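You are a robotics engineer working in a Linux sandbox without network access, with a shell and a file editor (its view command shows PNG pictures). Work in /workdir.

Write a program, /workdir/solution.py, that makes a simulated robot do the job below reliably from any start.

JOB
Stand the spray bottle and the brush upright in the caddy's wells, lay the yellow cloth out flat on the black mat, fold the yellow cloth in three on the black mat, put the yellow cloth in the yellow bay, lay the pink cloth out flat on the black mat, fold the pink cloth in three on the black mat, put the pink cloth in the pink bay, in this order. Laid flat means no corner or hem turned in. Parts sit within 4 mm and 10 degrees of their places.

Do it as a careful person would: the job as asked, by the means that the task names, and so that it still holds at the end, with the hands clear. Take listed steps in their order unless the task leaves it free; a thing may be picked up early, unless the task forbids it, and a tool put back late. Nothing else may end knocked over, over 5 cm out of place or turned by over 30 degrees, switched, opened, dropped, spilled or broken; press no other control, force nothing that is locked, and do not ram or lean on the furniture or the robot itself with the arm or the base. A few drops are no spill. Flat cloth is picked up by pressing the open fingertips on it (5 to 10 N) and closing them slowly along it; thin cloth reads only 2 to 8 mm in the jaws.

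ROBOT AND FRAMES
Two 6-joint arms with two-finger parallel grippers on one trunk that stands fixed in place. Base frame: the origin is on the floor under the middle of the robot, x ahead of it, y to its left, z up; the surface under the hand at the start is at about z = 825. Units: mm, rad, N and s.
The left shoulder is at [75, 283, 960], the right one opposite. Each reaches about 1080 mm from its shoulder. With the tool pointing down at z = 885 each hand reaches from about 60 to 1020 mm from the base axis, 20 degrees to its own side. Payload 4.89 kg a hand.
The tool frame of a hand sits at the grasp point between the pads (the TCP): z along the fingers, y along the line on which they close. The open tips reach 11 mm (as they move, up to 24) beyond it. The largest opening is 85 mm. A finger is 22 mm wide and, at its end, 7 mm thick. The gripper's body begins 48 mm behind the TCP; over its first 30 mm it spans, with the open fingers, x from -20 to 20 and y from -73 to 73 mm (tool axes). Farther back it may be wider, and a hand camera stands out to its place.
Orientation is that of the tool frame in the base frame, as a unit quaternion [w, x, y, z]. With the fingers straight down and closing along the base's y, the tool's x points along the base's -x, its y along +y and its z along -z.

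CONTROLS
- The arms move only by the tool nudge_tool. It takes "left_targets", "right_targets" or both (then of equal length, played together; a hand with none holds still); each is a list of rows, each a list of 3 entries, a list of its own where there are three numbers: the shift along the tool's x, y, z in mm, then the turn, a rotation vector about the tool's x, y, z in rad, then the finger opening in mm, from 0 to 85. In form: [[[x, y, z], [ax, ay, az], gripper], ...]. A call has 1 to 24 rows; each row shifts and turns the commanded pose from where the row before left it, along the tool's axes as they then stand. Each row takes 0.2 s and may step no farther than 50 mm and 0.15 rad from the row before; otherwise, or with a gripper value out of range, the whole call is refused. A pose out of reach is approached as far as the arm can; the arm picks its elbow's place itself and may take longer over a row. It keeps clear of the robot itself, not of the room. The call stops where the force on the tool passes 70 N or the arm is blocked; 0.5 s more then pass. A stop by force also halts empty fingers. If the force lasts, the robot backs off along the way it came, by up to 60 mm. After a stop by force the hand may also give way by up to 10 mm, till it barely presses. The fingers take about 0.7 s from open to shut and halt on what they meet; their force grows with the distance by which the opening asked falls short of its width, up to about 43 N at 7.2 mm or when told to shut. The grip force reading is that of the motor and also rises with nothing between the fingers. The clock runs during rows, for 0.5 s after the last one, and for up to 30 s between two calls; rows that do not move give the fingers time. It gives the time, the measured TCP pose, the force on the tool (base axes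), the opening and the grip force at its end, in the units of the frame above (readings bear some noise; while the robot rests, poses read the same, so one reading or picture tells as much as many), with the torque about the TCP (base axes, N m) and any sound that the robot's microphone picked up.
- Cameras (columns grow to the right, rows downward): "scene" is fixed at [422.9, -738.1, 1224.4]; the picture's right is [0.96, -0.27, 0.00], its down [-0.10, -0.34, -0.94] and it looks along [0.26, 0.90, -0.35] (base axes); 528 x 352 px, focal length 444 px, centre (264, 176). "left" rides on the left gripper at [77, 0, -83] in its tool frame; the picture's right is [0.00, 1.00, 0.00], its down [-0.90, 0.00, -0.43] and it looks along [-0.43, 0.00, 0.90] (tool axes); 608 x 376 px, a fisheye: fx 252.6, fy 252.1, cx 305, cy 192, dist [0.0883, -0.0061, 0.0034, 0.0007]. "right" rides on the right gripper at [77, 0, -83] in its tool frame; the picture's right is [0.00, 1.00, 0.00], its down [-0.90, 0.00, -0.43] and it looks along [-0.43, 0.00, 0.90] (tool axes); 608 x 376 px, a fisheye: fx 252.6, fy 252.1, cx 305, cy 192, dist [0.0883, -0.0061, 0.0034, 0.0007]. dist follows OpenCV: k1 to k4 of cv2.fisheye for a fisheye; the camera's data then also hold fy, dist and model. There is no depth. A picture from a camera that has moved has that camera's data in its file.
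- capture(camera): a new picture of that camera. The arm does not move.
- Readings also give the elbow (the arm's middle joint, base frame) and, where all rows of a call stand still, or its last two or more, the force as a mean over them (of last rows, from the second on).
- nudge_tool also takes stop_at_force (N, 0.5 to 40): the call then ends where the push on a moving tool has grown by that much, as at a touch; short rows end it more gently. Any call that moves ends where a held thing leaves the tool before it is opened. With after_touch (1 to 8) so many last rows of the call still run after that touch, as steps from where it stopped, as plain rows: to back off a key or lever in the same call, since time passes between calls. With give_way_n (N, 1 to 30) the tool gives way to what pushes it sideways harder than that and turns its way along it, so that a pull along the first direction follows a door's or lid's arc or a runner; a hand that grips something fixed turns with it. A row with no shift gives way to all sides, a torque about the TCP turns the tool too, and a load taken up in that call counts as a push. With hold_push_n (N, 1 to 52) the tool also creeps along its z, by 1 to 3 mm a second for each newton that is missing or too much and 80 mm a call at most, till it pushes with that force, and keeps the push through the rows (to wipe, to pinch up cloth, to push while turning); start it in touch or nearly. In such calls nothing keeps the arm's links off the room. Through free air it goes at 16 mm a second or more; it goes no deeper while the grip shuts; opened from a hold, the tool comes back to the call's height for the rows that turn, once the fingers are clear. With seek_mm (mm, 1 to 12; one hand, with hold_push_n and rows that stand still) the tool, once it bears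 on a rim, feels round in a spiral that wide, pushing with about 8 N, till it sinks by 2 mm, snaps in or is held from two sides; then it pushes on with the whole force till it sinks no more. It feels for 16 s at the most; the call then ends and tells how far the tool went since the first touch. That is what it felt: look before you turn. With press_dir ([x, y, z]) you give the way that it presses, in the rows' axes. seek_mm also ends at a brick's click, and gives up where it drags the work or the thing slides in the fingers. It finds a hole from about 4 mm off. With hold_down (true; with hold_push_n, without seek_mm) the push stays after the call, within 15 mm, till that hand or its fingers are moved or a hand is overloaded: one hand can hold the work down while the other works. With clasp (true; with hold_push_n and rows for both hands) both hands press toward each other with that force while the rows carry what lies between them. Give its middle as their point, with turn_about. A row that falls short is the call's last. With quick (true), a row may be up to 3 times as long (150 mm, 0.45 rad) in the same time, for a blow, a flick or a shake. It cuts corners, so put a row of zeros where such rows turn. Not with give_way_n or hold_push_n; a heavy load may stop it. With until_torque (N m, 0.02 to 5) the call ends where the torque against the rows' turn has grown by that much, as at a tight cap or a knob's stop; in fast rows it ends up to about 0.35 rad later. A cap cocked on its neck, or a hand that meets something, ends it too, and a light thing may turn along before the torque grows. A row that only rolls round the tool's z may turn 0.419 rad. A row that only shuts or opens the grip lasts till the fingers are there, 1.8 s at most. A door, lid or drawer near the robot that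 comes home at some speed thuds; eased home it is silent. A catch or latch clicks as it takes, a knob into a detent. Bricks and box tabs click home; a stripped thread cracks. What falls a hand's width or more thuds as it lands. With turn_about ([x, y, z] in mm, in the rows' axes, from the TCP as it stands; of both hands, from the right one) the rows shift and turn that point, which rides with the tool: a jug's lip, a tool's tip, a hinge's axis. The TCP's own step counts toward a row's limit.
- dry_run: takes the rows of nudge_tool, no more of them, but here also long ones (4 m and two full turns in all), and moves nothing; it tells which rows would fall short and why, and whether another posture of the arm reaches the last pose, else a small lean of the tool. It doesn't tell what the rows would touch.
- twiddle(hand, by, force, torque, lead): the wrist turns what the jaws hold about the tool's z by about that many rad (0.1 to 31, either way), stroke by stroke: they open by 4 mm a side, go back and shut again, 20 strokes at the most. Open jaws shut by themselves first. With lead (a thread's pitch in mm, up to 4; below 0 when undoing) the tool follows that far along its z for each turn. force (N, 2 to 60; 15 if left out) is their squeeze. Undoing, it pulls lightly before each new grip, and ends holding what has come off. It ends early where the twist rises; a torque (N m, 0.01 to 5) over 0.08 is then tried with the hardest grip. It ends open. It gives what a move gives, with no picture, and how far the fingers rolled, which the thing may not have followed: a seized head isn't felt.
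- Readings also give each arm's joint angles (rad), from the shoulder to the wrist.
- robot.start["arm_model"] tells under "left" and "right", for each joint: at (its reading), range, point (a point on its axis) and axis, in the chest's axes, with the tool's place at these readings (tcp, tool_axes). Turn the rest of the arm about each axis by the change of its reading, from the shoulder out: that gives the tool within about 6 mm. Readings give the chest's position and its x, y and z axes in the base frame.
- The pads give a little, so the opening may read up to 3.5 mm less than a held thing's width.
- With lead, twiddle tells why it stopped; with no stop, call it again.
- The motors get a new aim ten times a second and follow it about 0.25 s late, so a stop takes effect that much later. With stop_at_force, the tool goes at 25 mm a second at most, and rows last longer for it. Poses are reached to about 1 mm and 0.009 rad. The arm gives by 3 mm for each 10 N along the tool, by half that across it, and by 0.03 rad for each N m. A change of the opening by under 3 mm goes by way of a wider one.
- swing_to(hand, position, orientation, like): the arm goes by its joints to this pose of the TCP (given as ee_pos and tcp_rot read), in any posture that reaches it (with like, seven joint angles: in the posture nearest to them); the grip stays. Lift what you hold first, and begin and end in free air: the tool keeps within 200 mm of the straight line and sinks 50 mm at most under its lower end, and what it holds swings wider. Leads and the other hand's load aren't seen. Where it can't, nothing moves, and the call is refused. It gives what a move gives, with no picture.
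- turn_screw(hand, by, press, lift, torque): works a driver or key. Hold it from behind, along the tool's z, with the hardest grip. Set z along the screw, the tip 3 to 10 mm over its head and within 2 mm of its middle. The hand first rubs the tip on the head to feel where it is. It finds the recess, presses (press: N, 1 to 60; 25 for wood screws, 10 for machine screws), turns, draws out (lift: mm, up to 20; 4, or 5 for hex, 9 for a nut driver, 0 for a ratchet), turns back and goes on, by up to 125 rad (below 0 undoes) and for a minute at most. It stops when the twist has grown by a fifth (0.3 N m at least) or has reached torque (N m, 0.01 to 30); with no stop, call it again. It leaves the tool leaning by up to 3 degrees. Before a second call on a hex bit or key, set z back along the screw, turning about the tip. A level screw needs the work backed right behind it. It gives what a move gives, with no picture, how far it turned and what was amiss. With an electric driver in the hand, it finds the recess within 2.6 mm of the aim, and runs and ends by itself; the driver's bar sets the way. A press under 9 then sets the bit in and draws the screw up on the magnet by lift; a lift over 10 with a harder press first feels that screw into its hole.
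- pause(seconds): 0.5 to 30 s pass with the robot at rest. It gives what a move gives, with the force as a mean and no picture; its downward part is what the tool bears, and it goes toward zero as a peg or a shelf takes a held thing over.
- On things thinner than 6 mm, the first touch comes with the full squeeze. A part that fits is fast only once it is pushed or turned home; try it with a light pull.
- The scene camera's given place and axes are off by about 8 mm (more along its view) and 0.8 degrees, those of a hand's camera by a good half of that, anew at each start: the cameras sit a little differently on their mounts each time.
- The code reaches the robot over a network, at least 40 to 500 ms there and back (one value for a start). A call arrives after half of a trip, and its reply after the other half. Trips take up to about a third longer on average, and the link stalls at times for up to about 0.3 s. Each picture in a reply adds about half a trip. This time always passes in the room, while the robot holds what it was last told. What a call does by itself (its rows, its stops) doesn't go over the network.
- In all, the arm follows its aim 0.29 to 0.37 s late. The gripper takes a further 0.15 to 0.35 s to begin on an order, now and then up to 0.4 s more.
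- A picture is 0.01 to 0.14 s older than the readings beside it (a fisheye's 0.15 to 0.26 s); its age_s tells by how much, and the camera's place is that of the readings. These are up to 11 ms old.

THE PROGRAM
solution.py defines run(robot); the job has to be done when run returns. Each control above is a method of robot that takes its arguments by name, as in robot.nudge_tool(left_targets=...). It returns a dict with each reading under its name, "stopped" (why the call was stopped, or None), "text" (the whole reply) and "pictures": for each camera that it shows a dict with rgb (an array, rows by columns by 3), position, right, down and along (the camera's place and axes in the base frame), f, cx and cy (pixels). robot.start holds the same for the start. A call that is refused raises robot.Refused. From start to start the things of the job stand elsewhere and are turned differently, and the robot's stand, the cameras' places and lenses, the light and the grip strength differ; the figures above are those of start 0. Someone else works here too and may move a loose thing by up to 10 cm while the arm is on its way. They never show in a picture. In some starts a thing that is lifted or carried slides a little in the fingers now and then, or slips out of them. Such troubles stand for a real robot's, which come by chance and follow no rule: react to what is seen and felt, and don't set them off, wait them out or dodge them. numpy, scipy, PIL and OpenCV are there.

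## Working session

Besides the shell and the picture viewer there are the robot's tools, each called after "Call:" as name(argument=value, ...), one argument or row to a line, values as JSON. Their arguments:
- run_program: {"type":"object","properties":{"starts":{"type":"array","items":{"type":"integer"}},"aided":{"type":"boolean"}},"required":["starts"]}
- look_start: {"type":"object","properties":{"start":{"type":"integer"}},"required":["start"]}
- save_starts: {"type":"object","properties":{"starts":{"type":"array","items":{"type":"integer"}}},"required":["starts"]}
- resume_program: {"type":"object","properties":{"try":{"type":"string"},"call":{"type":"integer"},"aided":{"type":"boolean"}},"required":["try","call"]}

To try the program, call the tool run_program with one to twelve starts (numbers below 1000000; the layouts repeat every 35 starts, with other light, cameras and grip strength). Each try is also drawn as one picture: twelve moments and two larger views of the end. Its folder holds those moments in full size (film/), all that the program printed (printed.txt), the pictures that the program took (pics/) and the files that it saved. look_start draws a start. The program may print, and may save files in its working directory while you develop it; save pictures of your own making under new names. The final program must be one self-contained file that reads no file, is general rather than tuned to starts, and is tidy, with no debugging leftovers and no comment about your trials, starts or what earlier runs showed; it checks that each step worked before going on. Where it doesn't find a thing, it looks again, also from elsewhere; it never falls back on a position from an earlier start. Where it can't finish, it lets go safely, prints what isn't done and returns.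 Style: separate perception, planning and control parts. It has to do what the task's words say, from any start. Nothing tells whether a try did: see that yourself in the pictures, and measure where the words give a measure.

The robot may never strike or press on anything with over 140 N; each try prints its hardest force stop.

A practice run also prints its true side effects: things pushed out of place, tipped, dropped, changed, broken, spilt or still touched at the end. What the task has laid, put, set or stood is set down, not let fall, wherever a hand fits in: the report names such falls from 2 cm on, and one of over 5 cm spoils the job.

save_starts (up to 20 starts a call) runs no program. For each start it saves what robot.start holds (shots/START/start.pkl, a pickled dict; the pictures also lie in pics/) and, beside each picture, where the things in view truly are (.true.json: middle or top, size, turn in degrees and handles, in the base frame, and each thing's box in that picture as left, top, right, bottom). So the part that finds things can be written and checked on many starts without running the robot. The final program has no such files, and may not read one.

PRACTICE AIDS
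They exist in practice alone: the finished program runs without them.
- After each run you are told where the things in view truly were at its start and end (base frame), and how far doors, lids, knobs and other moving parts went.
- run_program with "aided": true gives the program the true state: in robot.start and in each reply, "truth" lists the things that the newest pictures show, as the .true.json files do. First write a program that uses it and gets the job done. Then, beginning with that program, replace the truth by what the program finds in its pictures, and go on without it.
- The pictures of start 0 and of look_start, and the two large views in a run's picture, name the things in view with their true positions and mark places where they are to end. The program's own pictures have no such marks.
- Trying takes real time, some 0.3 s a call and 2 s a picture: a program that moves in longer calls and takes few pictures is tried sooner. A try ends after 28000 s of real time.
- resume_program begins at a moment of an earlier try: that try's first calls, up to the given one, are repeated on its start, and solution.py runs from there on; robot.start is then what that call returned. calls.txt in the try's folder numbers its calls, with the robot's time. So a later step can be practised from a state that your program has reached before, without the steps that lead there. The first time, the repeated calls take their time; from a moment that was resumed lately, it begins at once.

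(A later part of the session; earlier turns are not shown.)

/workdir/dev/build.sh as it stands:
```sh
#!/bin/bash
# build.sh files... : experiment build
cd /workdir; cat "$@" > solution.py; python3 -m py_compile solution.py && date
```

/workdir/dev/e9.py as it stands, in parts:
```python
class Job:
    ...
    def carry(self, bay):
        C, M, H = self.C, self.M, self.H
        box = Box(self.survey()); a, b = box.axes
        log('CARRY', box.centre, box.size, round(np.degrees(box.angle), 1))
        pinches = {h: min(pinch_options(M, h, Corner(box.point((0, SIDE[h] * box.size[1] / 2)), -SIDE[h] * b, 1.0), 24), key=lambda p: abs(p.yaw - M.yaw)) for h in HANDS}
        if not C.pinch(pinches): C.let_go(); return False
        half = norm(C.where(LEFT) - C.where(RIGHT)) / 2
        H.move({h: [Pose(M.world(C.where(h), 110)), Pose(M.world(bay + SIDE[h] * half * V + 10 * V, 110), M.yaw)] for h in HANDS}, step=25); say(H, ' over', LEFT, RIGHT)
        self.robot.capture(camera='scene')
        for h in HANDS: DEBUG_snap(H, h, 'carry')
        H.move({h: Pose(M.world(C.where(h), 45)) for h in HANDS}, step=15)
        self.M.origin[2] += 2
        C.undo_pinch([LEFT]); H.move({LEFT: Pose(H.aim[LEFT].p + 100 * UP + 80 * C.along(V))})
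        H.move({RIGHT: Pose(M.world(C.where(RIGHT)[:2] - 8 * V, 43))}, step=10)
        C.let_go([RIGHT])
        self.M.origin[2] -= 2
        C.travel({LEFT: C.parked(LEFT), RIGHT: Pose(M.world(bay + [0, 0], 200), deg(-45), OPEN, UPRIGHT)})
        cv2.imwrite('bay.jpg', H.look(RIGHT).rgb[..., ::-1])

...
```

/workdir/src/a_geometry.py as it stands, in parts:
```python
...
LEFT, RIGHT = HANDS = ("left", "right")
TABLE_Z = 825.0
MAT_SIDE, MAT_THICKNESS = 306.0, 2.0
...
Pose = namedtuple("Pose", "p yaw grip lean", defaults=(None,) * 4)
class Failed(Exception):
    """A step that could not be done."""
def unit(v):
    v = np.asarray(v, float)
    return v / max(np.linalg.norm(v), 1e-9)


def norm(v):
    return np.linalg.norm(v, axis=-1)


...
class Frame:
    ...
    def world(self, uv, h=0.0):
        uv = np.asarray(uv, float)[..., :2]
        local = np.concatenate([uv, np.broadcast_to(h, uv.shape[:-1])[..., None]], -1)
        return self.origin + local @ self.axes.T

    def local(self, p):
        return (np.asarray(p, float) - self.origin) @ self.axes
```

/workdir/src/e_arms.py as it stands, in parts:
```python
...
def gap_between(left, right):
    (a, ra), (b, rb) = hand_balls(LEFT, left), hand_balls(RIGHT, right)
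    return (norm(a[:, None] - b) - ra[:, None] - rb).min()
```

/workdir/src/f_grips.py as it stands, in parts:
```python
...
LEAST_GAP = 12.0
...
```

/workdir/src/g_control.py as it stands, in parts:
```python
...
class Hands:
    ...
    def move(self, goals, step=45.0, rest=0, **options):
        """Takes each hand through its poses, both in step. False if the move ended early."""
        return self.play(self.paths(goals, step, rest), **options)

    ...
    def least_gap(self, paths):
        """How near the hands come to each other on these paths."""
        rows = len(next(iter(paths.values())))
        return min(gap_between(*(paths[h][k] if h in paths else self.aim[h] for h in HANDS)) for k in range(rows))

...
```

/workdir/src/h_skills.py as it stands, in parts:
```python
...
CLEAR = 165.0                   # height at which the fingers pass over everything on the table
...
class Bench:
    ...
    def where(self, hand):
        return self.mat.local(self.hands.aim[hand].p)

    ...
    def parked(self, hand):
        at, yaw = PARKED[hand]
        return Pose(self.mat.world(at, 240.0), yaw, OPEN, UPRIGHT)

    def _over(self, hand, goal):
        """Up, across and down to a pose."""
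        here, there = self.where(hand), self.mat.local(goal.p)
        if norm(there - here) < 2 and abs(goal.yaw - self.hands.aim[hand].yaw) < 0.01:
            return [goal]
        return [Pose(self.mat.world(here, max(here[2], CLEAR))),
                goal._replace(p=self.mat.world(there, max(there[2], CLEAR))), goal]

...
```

```bash
cd /workdir; cat src/b_camera.py src/d_cloth.py; cat dev/load.py dev/short.sh dev/mont.py
```

```text
# ----------------------------------------------------------------------------
# Perception: cameras
# ----------------------------------------------------------------------------

class View:
    """A fisheye picture of a hand's camera with its projection."""

    def __init__(self, picture, hand, opening, mount_error=np.zeros(6)):
        self.rgb, self.hand, self.opening = np.asarray(picture["rgb"], np.uint8), hand, opening
        self.focal = np.array([picture["f"], picture.get("fy", picture["f"])])
        self.centre = np.array([picture["cx"], picture["cy"]])
        self.dist = np.asarray(picture.get("dist", np.zeros(4)), float)
        self._given_place = np.array(picture["position"], float)
        self._given_axes = np.array([picture[k] for k in ("right", "down", "along")], float)
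        self.correct(mount_error)

    def correct(self, mount_error):
        """Applies the camera's shift and turn on its mount, both in its own axes."""
        self.place = self._given_place + mount_error[:3] @ self._given_axes
        self.axes = Rotation.from_rotvec(mount_error[3:]).as_matrix().T @ self._given_axes

    def _bend(self, angle):
        return 1 + sum(k * angle ** (2 * i + 2) for i, k in enumerate(self.dist))

    def project(self, points):
        q = (np.asarray(points, float) - self.place) @ self.axes.T
        radius = np.maximum(np.hypot(q[..., 0], q[..., 1]), 1e-9)
        angle = np.arctan2(radius, q[..., 2])
        return q[..., :2] * (angle * self._bend(angle) / radius)[..., None] * self.focal + self.centre

    def ray(self, pixels):
        m = (np.asarray(pixels, float) - self.centre) / self.focal
        bent = np.maximum(norm(m), 1e-9)
        angle = bent
        for _ in range(12):
            angle = bent / self._bend(angle)
        sideways = m * (np.sin(angle) / bent)[..., None]
        return np.concatenate([sideways, np.cos(angle)[..., None]], -1) @ self.axes

    def on_plane(self, pixels, z):
        ray = self.ray(pixels)
        return self.place + ray * (z - self.place[2]) / ray[..., 2:]

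    def sees(self, pixels):
        """Whether pixels lie in the picture and clear of the hand's own fingers."""
        x, y = pixels[..., 0], pixels[..., 1]
        height, width = self.rgb.shape[:2]
        m = (pixels - self.centre) / self.focal
        inside = (x > 2) & (x < width - 3) & (y > 2) & (y < height - 3) & (norm(m) < 1.18)
        side, below = np.abs(m[..., 0]), m[..., 1] - 0.10
        gap = self.opening / 250.0
        finger = (below > 0) & (side > gap - 0.09) & (side < gap + 0.2 + 1.35 * below)
        return inside & ~finger & (below < 0.52)

    def sample(self, points, image):
        """The image's values where the points show, and whether they do."""
        pixels = self.project(points)
        values = map_coordinates(image, [pixels[..., 1], pixels[..., 0]], order=1, mode="nearest")
        return values, self.sees(pixels)

    def grey(self):
        return cv2.cvtColor(self.rgb, cv2.COLOR_RGB2GRAY).astype(np.float32)

    def from_above(self, frame, grid, h=0.0):
        """The picture redrawn on a grid of a level plane, and where that is valid."""
        pixels = self.project(frame.world(grid, h)).astype(np.float32)
        return cv2.remap(self.rgb, pixels[..., 0], pixels[..., 1], cv2.INTER_CUBIC), self.sees(pixels)


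def square_grid(centre, half, step):
    """Points of a square, as a picture seen from above: u to the right, v upward."""
    ticks = np.arange(-half + step / 2, half, step)
    return np.stack(np.meshgrid(centre[0] + ticks, centre[1] - ticks), -1)


def rectangle_rim(size, spacing, margin):
    """Points along a rectangle's sides, their outward normals and the sides' distances."""
    points, normals = [], []
    for k in range(4):
        normal = np.round(direction(k * np.pi / 2))
        out, along = size[k % 2] / 2, size[1 - k % 2] / 2 - margin
        for t in np.arange(-along, along + 1e-6, spacing):
            points.append(normal * out + perp(normal) * t)
            normals.append(normal)
    return np.array(points), np.array(normals)


def find_edges(view, image, frame, points, normals, reach, least, h=0.0):
    """Pixels near the points where the image rises most along the normals, and which were found."""
    step = 0.25
    offsets = np.arange(-reach - 2, reach + 2 + step / 2, step)
    profile, seen = view.sample(frame.world(points[:, None] + normals[:, None] * offsets[:, None], h), image)
    slope = gaussian_filter1d(profile, 3, axis=1, order=1, mode="nearest")
    best = np.clip(np.argmax(slope[:, 8:-8], 1) + 8, 8, len(offsets) - 9)
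    window = best[:, None] + np.arange(-8, 9)
    rows = np.arange(len(points))[:, None]
    weight = np.maximum(slope[rows, window] - 0.5 * slope[rows, best[:, None]], 0) + 1e-9
    found = (offsets[window] * weight).sum(1) / weight.sum(1)
    rise = profile[rows, window][:, -1] - profile[rows, window][:, 0]
    good = seen.all(1) & (rise > least) & (np.abs(found) < reach - step)
    return view.project(frame.world(points + normals * found[:, None], h)), good


# ----------------------------------------------------------------------------
# Perception: the mat, and the cameras' mounts measured on it
# ----------------------------------------------------------------------------

def find_mat(views):
    """The frame of the dark square with a bright rim, roughly; None if there is none."""
    step, best = 4.0, (0.0, None)
    grid = square_grid((0, 0), 520, step)
    inner, outer = (int(round(s / step)) | 1 for s in (MAT_SIDE - 10, MAT_SIDE + 26))
    for yaw in deg(np.arange(-90, 0, 3.0)):
        frame = Frame([600, 0, TABLE_Z + MAT_THICKNESS], yaw)
        dark, bright, count = np.zeros((3,) + grid.shape[:2], np.float32)
        for view in views:
            rgb, seen = view.from_above(frame, grid)
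            white = np.percentile(view.grey(), 85)
            value, spread = rgb.max(-1), np.ptp(rgb, axis=-1)
            dark += seen & (value < 0.6 * white) & (value > 0.08 * white) & (spread < 0.2 * white)
            bright += seen & (rgb.min(-1) > 0.6 * white)
            count += seen
        dark, bright = dark / np.maximum(count, 1), bright / np.maximum(count, 1)
        total = lambda image, size: cv2.boxFilter(image, -1, (size, size), normalize=False)
        rim = (total(bright, outer) - total(bright, inner + 4)) / (outer ** 2 - (inner + 4) ** 2)
        score = total(dark - bright, inner) / inner ** 2 + 0.5 * rim
        index = np.unravel_index(np.argmax(score), score.shape)
        if score[index] > best[0]:
            best = (score[index], Frame(frame.world(grid[index]), yaw))
    return best[1] if best[0] > 0.85 else None


def fit_mounts(views, mat):
    """Fits the mat's place and both cameras' mount errors to the mat's edges in the views.

    Returns the mat's frame, the mount errors by hand and the edges' scatter in mm.
    """
    points, normals = rectangle_rim((MAT_SIDE, MAT_SIDE), 6.0, 12.0)
    images = [np.sqrt(view.grey()) for view in views]
    spread = np.r_[[4.0] * 3, [0.008] * 3]

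    def unpack(x):
        mounts = {LEFT: x[4:10] * spread, RIGHT: x[10:16] * spread}
        for view in views:
            view.correct(mounts[view.hand])
        return Frame([x[0], x[1], mat.origin[2]], x[2] / 100), mounts

    def misses(x, edges):
        frame, _ = unpack(x)
        parts = []
        for view, (pixels, good) in zip(views, edges):
            at = view.on_plane(pixels[good], frame.origin[2])
            miss = (frame.local(at)[:, :2] * normals[good]).sum(1) - MAT_SIDE / 2
            scale = norm(at - view.place) ** 2 / (view.place[2] - frame.origin[2]) / 250
            parts.append(miss / scale - x[3])
        return np.concatenate(parts)

    x = np.r_[mat.origin[:2], mat.yaw * 100, np.zeros(13)]
    for reach in (16.0, 6.0, 3.0, 2.0):
        frame, _ = unpack(x)
        edges = [find_edges(v, image, frame, points, normals, reach, 1.5) for v, image in zip(views, images)]
        x = least_squares(lambda x: np.r_[misses(x, edges), x[3], 0.3 * x[4:]], x,
                          loss="cauchy", f_scale=reach / 4).x
    left_over = misses(x, edges)
    frame, mounts = unpack(x)
    return frame, mounts, (np.median(np.abs(left_over)) if len(left_over) > 200 else np.inf)


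# ----------------------------------------------------------------------------
# Perception: cloth
# ----------------------------------------------------------------------------

Dye = namedtuple("Dye", "hues saturation weights")
DYES = {"yellow": Dye((17, 35), 110, (0.5, 0.5, -1.0)), "pink": Dye((150, 179), 55, (1.0, -1.0, 0.0))}

# A point of the rim that sticks out; trust (0 to 1) tells how much it looks like a cut corner.
Corner = namedtuple("Corner", "at inward trust")


def colour_mask(rgb, colour):
    """Where the colour shows, out to half its strength at a blurred edge."""
    dye = DYES[colour]
    hue, saturation, value = cv2.split(cv2.cvtColor(rgb, cv2.COLOR_RGB2HSV))
    strength = cv2.GaussianBlur(rgb.astype(np.float32) @ np.float32(dye.weights), (0, 0), 1.0)
    right_hue = (hue > dye.hues[0]) & (hue < dye.hues[1]) & (value > 25)
    pure = cv2.morphologyEx((right_hue & (saturation > dye.saturation)).astype(np.uint8), cv2.MORPH_OPEN, disc(1))
    if not pure.any():
        return pure > 0
    core = cv2.erode(cv2.morphologyEx(pure, cv2.MORPH_CLOSE, disc(3)), disc(8))
    full = cv2.dilate(strength * pure, disc(7))
    rim = (cv2.dilate(pure, disc(4)) > 0) & (strength > 0.5 * full) & (strength > 0.25 * np.median(strength[pure > 0]))
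    return rim | (core > 0)


def disc(radius):
    return cv2.getStructuringElement(cv2.MORPH_ELLIPSE, (2 * radius + 1,) * 2)


def fit_line(points):
    """Middle, direction (first to last point) and scatter of points along a line."""
    middle = points.mean(0)
    along = np.linalg.svd(points - middle, full_matrices=False)[2][0]
    along = along * np.sign(along @ (points[-1] - points[0]))
    return middle, along, cross2(points - middle, along).std()


class Outline:
    """The rim of a cloth seen from above: points a millimetre apart, anticlockwise."""

    def __init__(self, points, hidden):
        self.points, self.hidden = points, hidden
        twice = cross2(points, np.roll(points, -1, 0))
        self.area = twice.sum() / 2
        self.centre = ((points + np.roll(points, -1, 0)) * twice[:, None]).sum(0) / (3 * twice.sum())
        self.corners = self._corners()

    def _corners(self):
        p, n = self.points, len(self.points)
        before, after = p - np.roll(p, 9, 0), np.roll(p, -9, 0) - p
        turn = np.arctan2(cross2(before, after), (before * after).sum(1))
        corners = []
        for i in np.flatnonzero(turn > deg(25)):
            near = np.arange(i - 12, i + 13) % n
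            if turn[i] == turn[near].max() and not self.hidden[near].any():
                inward = unit(unit(perp(after[i])) + unit(perp(before[i])))
                corners.append(Corner(p[i], inward, (self._squareness(i, 18) + self._squareness(i, 40)) / 2))
        return corners

    def _squareness(self, i, leg):
        """How well two straight hems of this length meet in a sharp right angle at point i."""
        p, n = self.points, len(self.points)
        (m0, d0, e0), (m1, d1, e1) = (fit_line(p[(i + s * np.arange(4, leg)) % n]) for s in (-1, 1))
        if abs(cross2(d0, d1)) < 0.3:
            return 0.0
        meet = m0 + d0 * cross2(m1 - m0, d1) / cross2(d0, d1)
        angle = np.arccos(np.clip(d0 @ d1, -1, 1))
        rounding = max(norm(p[np.arange(i - 8, i + 9) % n] - meet).min() - 1.5, 0)
        return np.exp(-((angle - np.pi / 2) / deg(20)) ** 2 - (rounding / 2.5) ** 2 - ((e0 + e1) * 15 / leg) ** 2)


def find_cloth(view, frame, colour, allowed, centre=(0, 0), half=270, h=1.0):
    """The outline of the largest patch of the colour within allowed(u, v); None if there is none."""
    step = 0.5
    grid = square_grid(centre, half, step)
    rgb, seen = view.from_above(frame, grid, h)
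    seen &= allowed(grid[..., 0], grid[..., 1])
    mask = colour_mask(rgb * seen[..., None], colour).astype(np.uint8)
    rims = cv2.findContours(mask, cv2.RETR_EXTERNAL, cv2.CHAIN_APPROX_NONE)[0]
    rim = max(rims, key=cv2.contourArea, default=None)
    if rim is None or cv2.contourArea(rim) * step ** 2 < 1500:
        return None
    cols, rows = rim[:, 0].T
    unseen = cv2.dilate(np.pad(~seen, 1, constant_values=True).astype(np.uint8), disc(3))[1:-1, 1:-1]
    points = gaussian_filter1d(grid[rows, cols], 1.5, axis=0, mode="wrap")
    length = np.r_[0, np.cumsum(norm(np.diff(points, axis=0)))]
    even = np.arange(0, length[-1], 1.0)
    hidden = np.interp(even, length, unseen[rows, cols]) > 0
    outline = Outline(np.stack([np.interp(even, length, points[:, k]) for k in (0, 1)], 1), hidden)
    DEBUG_outline(rgb, grid, outline)
    return outline


class Box:
    """The rectangle that most of an outline follows; its axes a and b are those nearest u and v."""

    def __init__(self, outline):
        p = outline.points[~outline.hidden]
        along = np.roll(p, -8, 0) - np.roll(p, 8, 0)
        headings = np.arctan2(along[:, 1], along[:, 0])
        angle = np.angle(np.exp(4j * headings).sum()) / 4
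        for width in deg([20, 10, 5]):
            off = wrap(headings - angle, 0, np.pi / 2)
            angle += np.average(off, weights=np.exp(-(off / width) ** 2) + 1e-9)
        self.angle, self.axes = angle, np.array([direction(angle), perp(direction(angle))])
        limits = np.zeros((2, 2))
        for k, axis in enumerate(self.axes):
            for side, sign in enumerate((-1, 1)):
                facing = np.abs(wrap(headings - heading(perp(sign * axis)))) < deg(20)
                reach = (p[facing] if facing.sum() > 15 else p) @ axis * sign
                limits[k, side] = sign * np.percentile(reach, 65 if facing.sum() > 15 else 100)
        self.size = limits[:, 1] - limits[:, 0]
        self.centre = limits.mean(1) @ self.axes
        self.outline = outline

    def point(self, ab):
        return self.centre + np.asarray(ab, float) @ self.axes

    def corner(self, signs):
        return self.point(np.asarray(signs) * self.size / 2)

    def inward(self, signs):
        return unit(-np.asarray(signs, float) @ self.axes)

    def missing(self, signs):
        """How far the cloth stays short of a corner of the box, along the diagonal."""
        return ((self.outline.points - self.corner(signs)) @ self.inward(signs)).min()

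    def misfit(self):
        """How far the outline strays from the box at most."""
        outside = np.abs((self.outline.points - self.centre) @ self.axes.T) - self.size / 2
        return np.abs(outside.max(1)).max()


BOX_CORNERS = ((-1, -1), (1, -1), (1, 1), (-1, 1))
import glob, os, re
exec(open('/workdir/solution.py').read())
def run_cal(run):
    d = '/workdir/runs/%s/' % run
    for l in open(d + 'log.txt'):
        if l.startswith('CAL'):
            o, y, m = eval(l[3:].split('#')[0]); return Frame(o, deg(y)), dict(zip(HANDS, map(np.array, m)))
    fs = sorted(glob.glob(d + 'pics/*left.png') + glob.glob(d + 'pics/*right.png'))[:6]
    vs = [load_view(f) for f in fs]; M, me, sc = fit_mounts(vs, find_mat(vs[:2])); return M, me
def overviews(run):
    M, me = run_cal(run)
    for f in sorted(glob.glob('/workdir/runs/%s/pics/*right.png' % run))[3:]:
        v = load_view(f, mount=me[RIGHT])
        if abs(M.local(v.place)[2] - 333) < 20: yield M, v
#!/bin/bash
# short.sh pattern dirs...
p=$1; shift
for d in "$@"; do echo "== $d"; grep -h "$p" $d/log.txt | sed 's/\[[-0-9., ]*\] F\[[^]]*\]//g; s/wall [0-9]*//; s/ t [0-9.]*//; s/  */ /g' | cut -c1-100 | tr '\n' ';' | sed 's/;TRY/\nTRY/g'; echo; done
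import sys,cv2,numpy as np,glob,os
# mont.py out cols scale files...
out,cols,sc=sys.argv[1],int(sys.argv[2]),float(sys.argv[3])
ims=[]
for f in sys.argv[4:]:
    im=cv2.imread(f); im=cv2.resize(im,None,fx=sc,fy=sc,interpolation=cv2.INTER_CUBIC if sc>1 else cv2.INTER_AREA)
    cv2.putText(im,os.path.basename(f)[:-4],(3,14),0,0.5,(0,0,255),1); ims.append(im)
H=max(i.shape[0] for i in ims);W=max(i.shape[1] for i in ims)
rows=(len(ims)+cols-1)//cols
M=np.zeros((rows*H,cols*W,3),np.uint8)
for k,i in enumerate(ims): M[k//cols*H:k//cols*H+i.shape[0],k%cols*W:k%cols*W+i.shape[1]]=i
cv2.imwrite(out,M)
```

```bash
cd /workdir; python3 - <<'E'
import re
s=open('src/h_skills.py').read()
old=s[s.index('    def _over(self, hand, goal):'):s.index('# ----------------------------------------------------------------------------\n# Control: handling cloth')]
new='''    def _route(self, hand, goal, detour=0.0):
        """Up, across and down to a pose; a detour leads round by a place farther from the other hand."""
        here, there = self.where(hand), self.mat.local(goal.p)
        if norm(there - here) < 2 and abs(goal.yaw - self.hands.aim[hand].yaw) < 0.01:
            return [goal]
        other = self.where(OTHER[hand])[:2]
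        start, end = (self.mat.world(p[:2] + detour * unit(p[:2] - other), max(p[2], CLEAR)) for p in (here, there))
        return [Pose(start), goal._replace(p=end), goal]

    def travel(self, goals):
        """Takes empty hands to their poses: together, or one by one where they would meet."""
        orders = ([list(goals)], [[h] for h in goals], [[h] for h in reversed(goals)])
        for detour in (0.0, 40.0, 90.0):
            for order in orders:
                if self._stays_clear(order, goals, detour):
                    for group in order:
                        self.hands.move({h: self._route(h, goals[h], detour) for h in group})
                    return
        if len(goals) == 1:
            raise Failed("the other hand is in the way")
        for hand in HANDS:
            self.hands.move({hand: self._route(hand, self.parked(hand))})
        for hand in HANDS:
            self.travel({hand: goals[hand]})

    def _stays_clear(self, order, goals, detour):
        hands, start = self.hands, dict(self.hands.aim)
        least = min(LEAST_GAP, gap_between(start[LEFT], start[RIGHT])) - 2
        clear = True
        for group in order:
            paths = hands.paths({h: self._route(h, goals[h], detour) for h in group})
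            clear = clear and hands.least_gap(paths) >= least
            hands.aim.update({h: path[-1] for h, path in paths.items()})
        hands.aim = start
        return clear


'''
s=s.replace(old,new); open('src/h_skills.py','w').write(s)
s=open('src/a_geometry.py').read()
s=s.replace('TABLE_Z = 825.0','OTHER = {LEFT: RIGHT, RIGHT: LEFT}\nTABLE_Z = 825.0'); open('src/a_geometry.py','w').write(s)
E
dev/build.sh src/{a_geometry,b_camera,d_cloth,e_arms,f_grips,g_control,h_skills}.py dev/{dbg,x3,e9}.py; python3 dev/fake.py 7 0; cut -c1-170 /tmp/f/log.txt; python3 dev/fake.py 7 1; grep '!!' /tmp/f/log.txt | cut -c1-170
```

```text
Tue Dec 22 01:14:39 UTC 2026
calls 83 t 160.90000000000003
ONE [-102.04  269.04] 0.95
 pinched t 12.000000000000002 l [699.6, 278.6, 864.7] F[0.0, 0.0, -1.0] w2.5 wall 1
 trailed t 20.6 l [700.1, 215.2, 871.7] F[0.0, 0.0, -1.0] w2.5 wall 1
view 2 area 32184 [(-109, 40, 98), (20, -78, 70), (89, -9, 10)]
  length 350
SECOND [-109.01   40.7 ] 0.98 [-1. -0.]
 pinched t 30.700000000000003 r [536.0, 127.1, 865.0] F[-0.4, -0.2, -0.1] w2.5 wall 2
  !! SHORT None ('left', array([ 709.,   62., 1112.]), 0, array([ 691.1,   43.7, 1111.7]), 0) ('right', array([ 521., -126., 1112.]), 90, array([ 547.4, -100.1, 1112. ]),
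 taut 195 t 36.5 l [691.1, 43.7, 1111.7] F[0.0, 0.0, -1.0] w2.5 r [547.4, -100.1, 1112.0] F[-0.4, -0.2, -0.1] w2.5 wall 2
view 3 area 59881 [(-121, 121, 96), (-121, -122, 93), (121, 122, 96)]
BOX [0.22 0.01] [245.68 245.51] -0.0 [1, 16, 1, 1] 11.5
FIX (1, -1) tip 16
view 4 area 59981 [(-121, 122, 97), (-121, -122, 92), (121, 122, 96)]
BOX [0.22 0.26] [245.66 246.  ] -0.0 [1, 16, 2, 1] 11.7
FIX (1, -1) iron 16
view 5 area 59967 [(-121, 122, 97), (-122, -121, 91), (122, 122, 95)]
BOX [0.2  0.26] [245.66 245.99] -0.0 [1, 16, 2, 1] 11.6
FIX (1, -1) brush 16
view 6 area 59967 [(-121, 122, 97), (-122, -121, 91), (122, 122, 95)]
BOX [0.2  0.26] [245.66 245.99] -0.0 [1, 16, 2, 1] 11.6
FIX (1, -1) drag 16
view 7 area 59883 [(-121, 121, 97), (-122, -121, 90), (121, 122, 95)]
None
view 8 area 59883 [(-121, 121, 97), (-122, -121, 90), (121, 122, 95)]
FOLD -1 diag [0.22 0.01] [245.68 245.51] -0.0
 pinched t 100.30000000000003 l [541.2, 174.3, 864.7] F[0.0, 0.0, -1.0] w2.5 r [408.4, 42.0, 864.9] F[-0.4, -0.2, -0.1] w2.5 wall 12
 flipped t 104.00000000000003 l [611.6, 103.8, 856.7] F[0.0, 0.0, -1.0] w2.5 r [479.2, -28.9, 856.9] F[-0.4, -0.2, -0.1] w2.5 wall 12
view 9 area 40111 [(-39, 122, 93), (-40, -121, 92), (122, -121, 93), (121, 122, 95)]
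FOLD 1 diag [41.17  0.01] [163.89 245.49] 0.0
 pinched t 122.70000000000005 l [673.3, 41.8, 864.7] F[0.0, 0.0, -1.0] w2.5 r [541.3, -90.5, 865.0] F[-0.4, -0.2, -0.1] w2.5 wall 14
 flipped t 126.40000000000005 l [603.1, 112.0, 856.7] F[0.0, 0.0, -1.0] w2.5 r [470.9, -20.2, 857.0] F[-0.4, -0.2, -0.1] w2.5 wall 15
view 10 area 20062 [(-39, 122, 91), (-40, -121, 92), (39, -121, 92), (40, 122, 98)]
CARRY [0.24 0.  ] [ 82.08 245.52] -0.1
 pinched t 141.90000000000006 l [597.0, 97.5, 864.7] F[0.0, 0.0, -1.0] w2.5 r [485.4, -13.8, 865.0] F[-0.4, -0.2, -0.1] w2.5 wall 17
 over t 145.00000000000006 l [812.1, -29.2, 936.7] F[0.0, 0.0, -1.0] w2.5 r [700.7, -140.6, 937.0] F[-0.4, -0.2, -0.1] w2.5 wall 17
  !! REACH left [242. 198. 107.] 812
  !! REACH left [242. 225. 140.] 829
  !! REACH left [242. 251. 174.] 849
  !! REACH left [242. 251. 174.] 849
  !! REACH left [242. 251. 174.] 849
  !! REACH left [201. 264. 180.] 819
None
end t 160.90000000000003 wall 18
calls 83 t 159.50000000000003
  !! SHORT None ('left', array([ 709.,   62., 1112.]), 0, array([ 691.1,   43.7, 1111.7]), 0) ('right', array([ 521., -126., 1112.]), 90, array([ 547.4, -100.1, 1112. ]),
  !! REACH left [242. 198. 107.] 812
  !! REACH left [242. 225. 140.] 829
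  !! REACH left [242. 252. 174.] 849
  !! REACH left [242. 252. 174.] 849
  !! REACH left [242. 252. 174.] 849
  !! REACH left [201. 264. 180.] 819
```

```bash
cd /workdir; sed -i 's/H.aim\[LEFT\].p + 100 \* UP + 80 \* C.along(V)/H.aim[LEFT].p + 40 * UP + C.along(30 * V - 110 * U)/' dev/e9.py; dev/build.sh src/{a_geometry,b_camera,d_cloth,e_arms,f_grips,g_control,h_skills}.py dev/{dbg,x3,e9}.py; python3 dev/fake.py 7 0; grep '!!' /tmp/f/log.txt | cut -c1-170
```

```text
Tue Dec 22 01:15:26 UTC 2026
calls 83 t 160.50000000000003
  !! SHORT None ('left', array([ 709.,   62., 1112.]), 0, array([ 691.1,   43.7, 1111.7]), 0) ('right', array([ 521., -126., 1112.]), 90, array([ 547.4, -100.1, 1112. ]),
```

Call:
run_program(
  starts=[7,42,77,112,147,182],
  aided=true,
)

```text
start 7: the program ran to its end; ended at 203 s after 87 calls; force stops 0; side effects: none; picture: runs/013_start7/film.png
truly, at the start (base frame, mm): screen spray bottle middle [775.0, 413.0, 882.0], turned -171.0 degrees; dusting brush middle [800.0, 310.0, 867.0], turned -35.0 degrees; yellow cloth middle [748.0, 250.0, 841.0]; black mat top [541.0, 42.0, 827.0], turned -135.0 degrees; yellow bay top [749.0, -93.0, 829.0], turned -45.0 degrees; pink cloth middle [907.0, 97.0, 846.0]; pink bay top [834.0, -177.0, 829.0], turned -45.0 degrees; cleaning caddy middle [774.0, -152.0, 841.0], turned -45.0 degrees; folded blue t-shirt middle [572.0, 528.0, 771.0], turned -44.0 degrees; folded blue t-shirt middle [567.0, 528.0, 750.0], turned -46.0 degrees
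truly, at the end (base frame, mm): screen spray bottle middle [775.0, 413.0, 882.0], turned -171.0 degrees; dusting brush middle [800.0, 310.0, 867.0], turned -35.0 degrees; yellow cloth middle [548.0, 62.0, 832.0]; black mat top [541.0, 42.0, 827.0], turned -135.0 degrees; yellow bay top [749.0, -93.0, 829.0], turned -45.0 degrees; pink cloth middle [907.0, 97.0, 846.0]; cleaning caddy middle [774.0, -152.0, 841.0], turned -45.0 degrees; folded blue t-shirt middle [572.0, 528.0, 771.0], turned -44.0 degrees; folded blue t-shirt middle [567.0, 528.0, 750.0], turned -46.0 degrees

start 42: the program ran to its end; ended at 388 s after 189 calls; force stops 0; side effects: none; picture: runs/013_start42/film.png
truly, at the start (base frame, mm): screen spray bottle middle [775.0, 413.0, 882.0], turned -171.0 degrees; dusting brush middle [800.0, 310.0, 867.0], turned -35.0 degrees; yellow cloth middle [748.0, 250.0, 841.0]; black mat top [541.0, 42.0, 827.0], turned -135.0 degrees; yellow bay top [749.0, -92.0, 829.0], turned -45.0 degrees; pink cloth middle [907.0, 97.0, 846.0]; pink bay top [834.0, -177.0, 829.0], turned -45.0 degrees; cleaning caddy middle [774.0, -152.0, 841.0], turned -45.0 degrees; folded blue t-shirt middle [572.0, 528.0, 771.0], turned -44.0 degrees
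truly, at the end (base frame, mm): screen spray bottle middle [775.0, 413.0, 882.0], turned -171.0 degrees; dusting brush middle [800.0, 310.0, 867.0], turned -35.0 degrees; yellow cloth middle [767.0, -87.0, 835.0]; black mat top [541.0, 42.0, 827.0], turned -135.0 degrees; yellow bay top [763.0, -75.0, 829.0], turned -46.0 degrees; pink cloth middle [907.0, 97.0, 846.0]; pink bay top [845.0, -162.0, 829.0], turned -46.0 degrees; cleaning caddy middle [787.0, -135.0, 841.0], turned -46.0 degrees; folded blue t-shirt middle [572.0, 528.0, 771.0], turned -44.0 degrees; folded blue t-shirt middle [567.0, 528.0, 750.0], turned -46.0 degrees

start 77: the program ran to its end; ended at 243 s after 110 calls; force stops 0; side effects: none; picture: runs/013_start77/film.png
truly, at the start (base frame, mm): screen spray bottle middle [775.0, 413.0, 882.0], turned -171.0 degrees; dusting brush middle [800.0, 310.0, 867.0], turned -35.0 degrees; yellow cloth middle [748.0, 250.0, 841.0]; black mat top [541.0, 42.0, 827.0], turned -135.0 degrees; yellow bay top [749.0, -92.0, 829.0], turned -45.0 degrees; pink cloth middle [907.0, 97.0, 846.0]; pink bay top [834.0, -177.0, 829.0], turned -45.0 degrees; cleaning caddy middle [774.0, -152.0, 841.0], turned -45.0 degrees
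truly, at the end (base frame, mm): screen spray bottle middle [775.0, 413.0, 882.0], turned -171.0 degrees; dusting brush middle [800.0, 310.0, 867.0], turned -35.0 degrees; yellow cloth middle [551.0, 52.0, 831.0]; black mat top [541.0, 42.0, 827.0], turned -135.0 degrees; yellow bay top [749.0, -92.0, 829.0], turned -45.0 degrees; pink cloth middle [907.0, 97.0, 846.0]; pink bay top [834.0, -177.0, 829.0], turned -45.0 degrees; cleaning caddy middle [774.0, -152.0, 841.0], turned -45.0 degrees; folded blue t-shirt middle [572.0, 528.0, 771.0], turned -44.0 degrees; folded blue t-shirt middle [567.0, 528.0, 750.0], turned -46.0 degrees

start 112: the program ran to its end; ended at 270 s after 141 calls; force stops 0; side effects: none; picture: runs/013_start112/film.png
truly, at the start (base frame, mm): screen spray bottle middle [775.0, 413.0, 882.0], turned -171.0 degrees; dusting brush middle [800.0, 310.0, 867.0], turned -35.0 degrees; yellow cloth middle [748.0, 250.0, 841.0]; black mat top [541.0, 42.0, 827.0], turned -135.0 degrees; yellow bay top [749.0, -92.0, 829.0], turned -45.0 degrees; pink cloth middle [907.0, 97.0, 846.0]; pink bay top [834.0, -177.0, 829.0], turned -45.0 degrees; cleaning caddy middle [774.0, -152.0, 841.0], turned -45.0 degrees; folded blue t-shirt middle [572.0, 528.0, 771.0], turned -44.0 degrees; folded blue t-shirt middle [567.0, 528.0, 750.0], turned -46.0 degrees; orange t-shirt middle [342.0, 894.0, 742.0]
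truly, at the end (base frame, mm): screen spray bottle middle [775.0, 413.0, 882.0], turned -171.0 degrees; dusting brush middle [800.0, 310.0, 867.0], turned -35.0 degrees; yellow cloth middle [743.0, -61.0, 836.0]; black mat top [541.0, 42.0, 827.0], turned -135.0 degrees; yellow bay top [765.0, -71.0, 829.0], turned -47.0 degrees; pink cloth middle [907.0, 97.0, 846.0]; pink bay top [848.0, -159.0, 829.0], turned -47.0 degrees; cleaning caddy middle [789.0, -132.0, 841.0], turned -47.0 degrees; folded blue t-shirt middle [572.0, 528.0, 771.0], turned -44.0 degrees

start 147: the program ran to its end; ended at 332 s after 171 calls; force stops 0; side effects: none; picture: runs/013_start147/film.png
truly, at the start (base frame, mm): screen spray bottle middle [775.0, 413.0, 882.0], turned -171.0 degrees; dusting brush middle [800.0, 310.0, 867.0], turned -35.0 degrees; yellow cloth middle [748.0, 250.0, 841.0]; black mat top [541.0, 42.0, 827.0], turned -135.0 degrees; yellow bay top [749.0, -92.0, 829.0], turned -45.0 degrees; pink cloth middle [907.0, 97.0, 846.0]; pink bay top [834.0, -177.0, 829.0], turned -45.0 degrees; folded blue t-shirt middle [572.0, 528.0, 771.0], turned -44.0 degrees; folded blue t-shirt middle [567.0, 528.0, 750.0], turned -46.0 degrees; cleaning caddy middle [774.0, -152.0, 841.0], turned -45.0 degrees
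truly, at the end (base frame, mm): screen spray bottle middle [775.0, 413.0, 882.0], turned -171.0 degrees; dusting brush middle [800.0, 310.0, 867.0], turned -35.0 degrees; yellow cloth middle [769.0, -85.0, 837.0]; black mat top [541.0, 42.0, 827.0], turned -135.0 degrees; yellow bay top [759.0, -81.0, 829.0], turned -46.0 degrees; pink cloth middle [907.0, 97.0, 846.0]; pink bay top [843.0, -167.0, 829.0], turned -46.0 degrees; cleaning caddy middle [784.0, -141.0, 841.0], turned -46.0 degrees; folded blue t-shirt middle [572.0, 528.0, 771.0], turned -44.0 degrees

start 182: the program ran to its end; ended at 208 s after 93 calls; force stops 0; side effects: none; picture: runs/013_start182/film.png
truly, at the start (base frame, mm): screen spray bottle middle [775.0, 413.0, 882.0], turned -171.0 degrees; dusting brush middle [800.0, 310.0, 867.0], turned -35.0 degrees; yellow cloth middle [748.0, 250.0, 841.0]; black mat top [541.0, 42.0, 827.0], turned -135.0 degrees; yellow bay top [749.0, -93.0, 829.0], turned -45.0 degrees; pink cloth middle [907.0, 97.0, 846.0]; pink bay top [834.0, -177.0, 829.0], turned -45.0 degrees; folded blue t-shirt middle [572.0, 528.0, 771.0], turned -44.0 degrees; folded blue t-shirt middle [567.0, 528.0, 750.0], turned -46.0 degrees; cleaning caddy middle [774.0, -152.0, 841.0], turned -45.0 degrees
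truly, at the end (base frame, mm): screen spray bottle middle [775.0, 413.0, 882.0], turned -171.0 degrees; dusting brush middle [800.0, 310.0, 867.0], turned -35.0 degrees; yellow cloth middle [570.0, 59.0, 830.0]; black mat top [541.0, 42.0, 827.0], turned -135.0 degrees; yellow bay top [749.0, -93.0, 829.0], turned -45.0 degrees; pink cloth middle [907.0, 97.0, 846.0]; pink bay top [834.0, -177.0, 829.0], turned -45.0 degrees; cleaning caddy middle [774.0, -152.0, 841.0], turned -45.0 degrees; folded blue t-shirt middle [572.0, 528.0, 771.0], turned -44.0 degrees; folded blue t-shirt middle [567.0, 528.0, 750.0], turned -46.0 degrees
```

```bash
cd /workdir; for s in 7 42 77 112 147 182; do echo "== $s"; grep -v CAL runs/013_start$s/log.txt | sed 's/\[[-0-9., ]*\] F\[[^]]*\]//g; s/wall [0-9]*//; s/ t [0-9.]*//; s/  */ /g' | cut -c1-110 | grep -v '^view' | tr '\n' ';'; echo; done; python3 - <<'E'
import glob,cv2,numpy as np
rows=[]
for s in (7,42,77,112,147,182):
    fs=sorted(glob.glob('runs/013_start%d/top_*.jpg'%s))[1:]
    print(s,len(fs))
E
```

```text
== 7
cal ;ONE [-102.65 267.65] 0.68; pinched l w2.5 ; trailed l w2.5 ; length 287;PAIR 0.97 [-120.57 90.54] [101.82 9.61] [-1. -0.]; pinched l w0.1 r w2.3 ;PAIR 0.19 [-107.33 94.28] [99.84 27.47] [-1. -0.]; pinched l w2.0 r w2.3 ; taut 164 l w2.0 r w2.3 ;PAIR 1.0 [ 71.19 129.69] [ 79.23 -113.53] [0. 1.]; pinched l w2.3 r w2.0 ; taut 179 l w2.3 r w1.6 ;PAIR 0.56 [117.36 119.26] [124.16 -68.98] [0. 1.]; !! GAP -3; !! GAP -1; pinched l w2.9 r w2.2 ; !! GAP -7; !! GAP 1; taut 126 l w2.9 r w2.2 ; !! GAP 1; !! GAP -11; !! GAP -11; !! GAP 2;
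== 42
cal ;ONE [-101.99 266.83] 0.68; pinched l w2.7 ; trailed l w2.7 ; length 278;SECOND [101.17 49.18] 0.24 [0. 1.]; pinched r w3.8 ; taut 215 l w2.7 r w3.8 ;PAIR 0.4 [-130.03 150.59] [-18.54 -60.53] [-1. -0.]; pinched l w3.5 r w1.5 ; !! SHORT stopped in row 9 (right hand): the held thing left the tool; the commanded pose is now the measured ;stopped in row 9 (right hand): the held thing left the tool; the commanded pose is now the measured one; taut 185 l w3.5 r w0.5 ;ONE [73.84 35.85] 0.93; pinched l w3.1 ; trailed l w2.9 ; length 261;SECOND [71.97 88.16] 0.8 [0. 1.]; pinched r w2.3 ; taut 145 l w2.9 r w2.3 ; !! GAP 9; !! GAP 9;PAIR 1.03 [-128.89 53.48] [ 51.59 -101.52] [-1. -0.]; pinched l w2.1 r w2.3 ; taut 170 l w2.1 r w2.3 ;BOX [-41.84 14.6 ] [236.65 247.05] 1.8 [14, 4, 22, 0] 18.5;FIX (1, 1) iron 22;BOX [-16.08 37.85] [236.86 234.24] 2.9 [-8, 11, 3, 14] 10.0;FIX (-1, 1) brush 14;BOX [-16.2 38.31] [236.65 235.32] 2.9 [-9, 10, 3, 9] 9.4;FIX (1, -1) drag 10;BOX [-16.56 37.72] [236.85 235.42] 3.5 [-8, 21, 3, 9] 15.2;FIX (1, -1) tip 21;{'name': 'yellow cloth', 'centre': [554.0, 72.0, 829.0], 'corners': [[566.0, -98.0, 828.0], [712.0, 78.0, 828.;FOLD -1 straight [-11.47 31.35] [243.29 244.64] 3.4; pinched l w2.3 r w2.6 ; flipped l w2.3 r w2.6 ;FOLD 1 straight [26.53 32.32] [155.92 250.49] 3.2; pinched l w8.8 r w2.7 ; flipped l w8.8 r w2.7 ;CARRY [-23.23 33.59] [ 86.54 258.47] 6.9; pinched l w3.5 r w3.6 ; over l w3.5 r w3.6 ;{'name': 'yellow cloth', 'centre': [767.0, -87.0, 835.0], 'corners': [[885.0, -38.0, 834.0], [840.0, 16.0, 843;end ;
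== 77
cal ;ONE [-101.55 268.03] 0.64; pinched l w2.3 ; trailed l w2.3 ; length 268;SECOND [48.04 13.79] 0.48 [0. 1.]; pinched r w3.6 ; taut 217 l w2.3 r w3.6 ;PAIR 0.83 [-144.25 154.27] [ -8.03 -41.05] [-1. -0.]; pinched l w2.8 r w1.2 ; !! GAP 10;PAIR 0.37 [ 90.22 120.69] [ 124.42 -111.14] [-1. -0.]; pinched l w1.9 r w2.6 ; taut 201 l w1.9 r w2.6 ;ONE [ 32.03 -62.55] 0.78; pinched l w2.3 ; trailed l w2.3 ; length 283;SECOND [-113.23 43.28] 0.55 [-1. -0.]; pinched r w3.7 ; taut 198 l w2.3 r w3.7 ;PAIR 0.72 [-128.65 129.96] [71.18 8.51] [0. 1.]; pinched l w2.6 r w2.2 ; taut 156 l w2.6 r w2.2 ;
== 112
cal ;ONE [-98.14 267.75] 0.68; pinched l w2.9 ; trailed l w2.9 ; length 266;SECOND [108.02 80.29] 0.49 [0. 1.]; pinched r w3.9 ; taut 169 l w3.1 r w3.4 ;PAIR 0.74 [-120.52 151.13] [-64.55 -85.05] [-1. -0.]; pinched l w3.4 r w1.4 ; taut 172 l w3.4 r w1.4 ;BOX [-15.63 4.61] [242.33 240.63] 2.8 [-2, 6, 7, 13] 23.0;FIX (-1, 1) tip 13;BOX [-18.22 13.63] [247.87 248.34] 2.1 [1, 4, 5, 5] 4.3;FIX (-1, 1) tip 5;BOX [-22.66 17.53] [245.55 243.41] 2.1 [4, 1, 8, 0] 5.5;FIX (1, 1) iron 8;BOX [-15.4 26.42] [237.51 237.82] 2.7 [-6, 6, -6, 8] 9.1;FIX (-1, 1) brush 8;{'name': 'yellow cloth', 'centre': [549.0, 76.0, 828.0], 'corners': [[557.0, -89.0, 833.0], [724.0, 80.0, 828.;FOLD -1 straight [-18.07 29.44] [243.51 241.87] 2.3; pinched l w2.4 r w1.9 ; flipped l w2.4 r w1.9 ;FOLD 1 straight [20.36 30.76] [168.65 248.2 ] -2.3; pinched l w2.4 r w3.3 ; flipped l w2.4 r w3.3 ;CARRY [-26.18 33.17] [ 81.22 254.92] -4.6; pinched l w9.2 r w1.9 ; over l w9.2 r w1.9 ;{'name': 'yellow cloth', 'centre': [743.0, -61.0, 836.0], 'corners': [[697.0, -190.0, 843.0], [871.0, -20.0, 8;end ;
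== 147
cal ;ONE [-101.19 268.06] 0.69; pinched l w2.4 ; trailed l w2.4 ; length 290;SECOND [145.65 123.89] 0.27 [0. 1.]; pinched r w4.1 ; taut 173 l w2.4 r w4.1 ;PAIR 1.21 [-121.72 153.1 ] [-54.86 -79.09] [-1. -0.]; pinched l w2.5 r w0.2 ;PAIR 0.46 [-110.16 146.48] [-52.07 -65.1 ] [-1. -0.]; pinched l w2.5 r w2.0 ; taut 158 l w2.5 r w2.0 ;PAIR 1.07 [-138.92 124.87] [-134.98 -116.59] [-1. -0.]; pinched l w3.0 r w1.5 ; taut 174 l w3.0 r w1.5 ;BOX [-13.95 12.31] [242.54 245.49] 5.1 [-1, 4, 13, 13] 16.6;FIX (-1, 1) tip 13;BOX [-17.43 17.74] [244.44 248.27] 4.6 [3, 1, 17, 2] 18.7;FIX (1, 1) iron 17;BOX [-17.47 22.39] [234.38 236.58] 6.5 [-6, 8, 1, 14] 17.2;FIX (-1, 1) brush 14;BOX [-17.88 22.96] [235.18 238.75] 5.7 [-6, 9, 3, 10] 13.2;FIX (-1, 1) drag 10;{'name': 'yellow cloth', 'centre': [548.0, 69.0, 830.0], 'corners': [[572.0, -87.0, 828.0], [706.0, 92.0, 828.;FOLD -1 diag [-19.18 21.17] [236.88 233. ] 7.1; pinched l w2.9 r w1.2 ; !! GAP 5; !! SHORT stopped in row 16 (right hand): the held thing left the tool; the commanded pose is now the measured;stopped in row 16 (right hand): the held thing left the tool; the commanded pose is now the measured one; flipped l w2.9 r w0.3 ;FOLD 1 diag [15.02 32.34] [164.95 238.2 ] 6.4; pinched l w2.1 r w2.8 ; flipped l w2.1 r w2.8 ;CARRY [-50.98 -3.12] [ 68.59 240.05] 1.0; pinched l w6.3 r w3.4 ; over l w6.3 r w3.4 ;{'name': 'yellow cloth', 'centre': [769.0, -85.0, 837.0], 'corners': [[712.0, -196.0, 840.0], [870.0, -14.0, 8;end ;
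== 182
cal ;ONE [-102.6 268.19] 0.7; pinched l w2.4 ; trailed l w2.4 ; length 272;ONE [ -1.31 296.17] 0.76; pinched l w3.7 ; trailed l w3.7 ; length 283;PAIR 0.63 [ -8.04 279.23] [-76.68 57.85] [-1. -0.]; !! GAP -6; !! GAP -5; pinched l w3.7 r w0.2 ; !! GAP -4; !! GAP -4; !! GAP -4; !! GAP -4;ONE [-68.43 64.5 ] 0.8; pinched l w2.2 ; trailed l w2.2 ; length 295;PAIR 0.13 [ -9.33 298.65] [ 77.72 115.27] [0. 1.]; pinched l w2.0 r w3.1 ; taut 142 l w2.0 r w2.8 ;
7 7
42 14
77 9
112 10
147 12
182 11
```

```bash
cd /workdir; cat > dev/tops.py <<'E'
import sys,glob,cv2,numpy as np
# tops.py out size first dirs...
out,sz,first=sys.argv[1],int(sys.argv[2]),int(sys.argv[3]); cols=int(sys.argv[4])
rows=[]
for d in sys.argv[5:]:
    fs=sorted(glob.glob(d+'/top_*.jpg'))[first:]
    ims=[]
    for f in fs:
        im=cv2.imread(f); n=im.shape[0]; c=int(n*0.11); im=cv2.resize(im[c:n-c,c:n-c],(sz,sz),interpolation=cv2.INTER_AREA); cv2.putText(im,d.split('start')[-1].strip('/')+':'+f.split('_')[-1][:2],(2,11),0,0.4,(255,0,0),1); ims.append(im)
    while len(ims)%cols: ims.append(np.zeros((sz,sz,3),np.uint8))
    for k in range(0,len(ims),cols): rows.append(np.hstack(ims[k:k+cols]))
cv2.imwrite(out,np.vstack(rows))
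E
python3 dev/tops.py /tmp/a.jpg 250 1 7 runs/013_start{7,42,77}; python3 dev/tops.py /tmp/b.jpg 250 1 7 runs/013_start{112,147,182}
```

```text
(no output)
```

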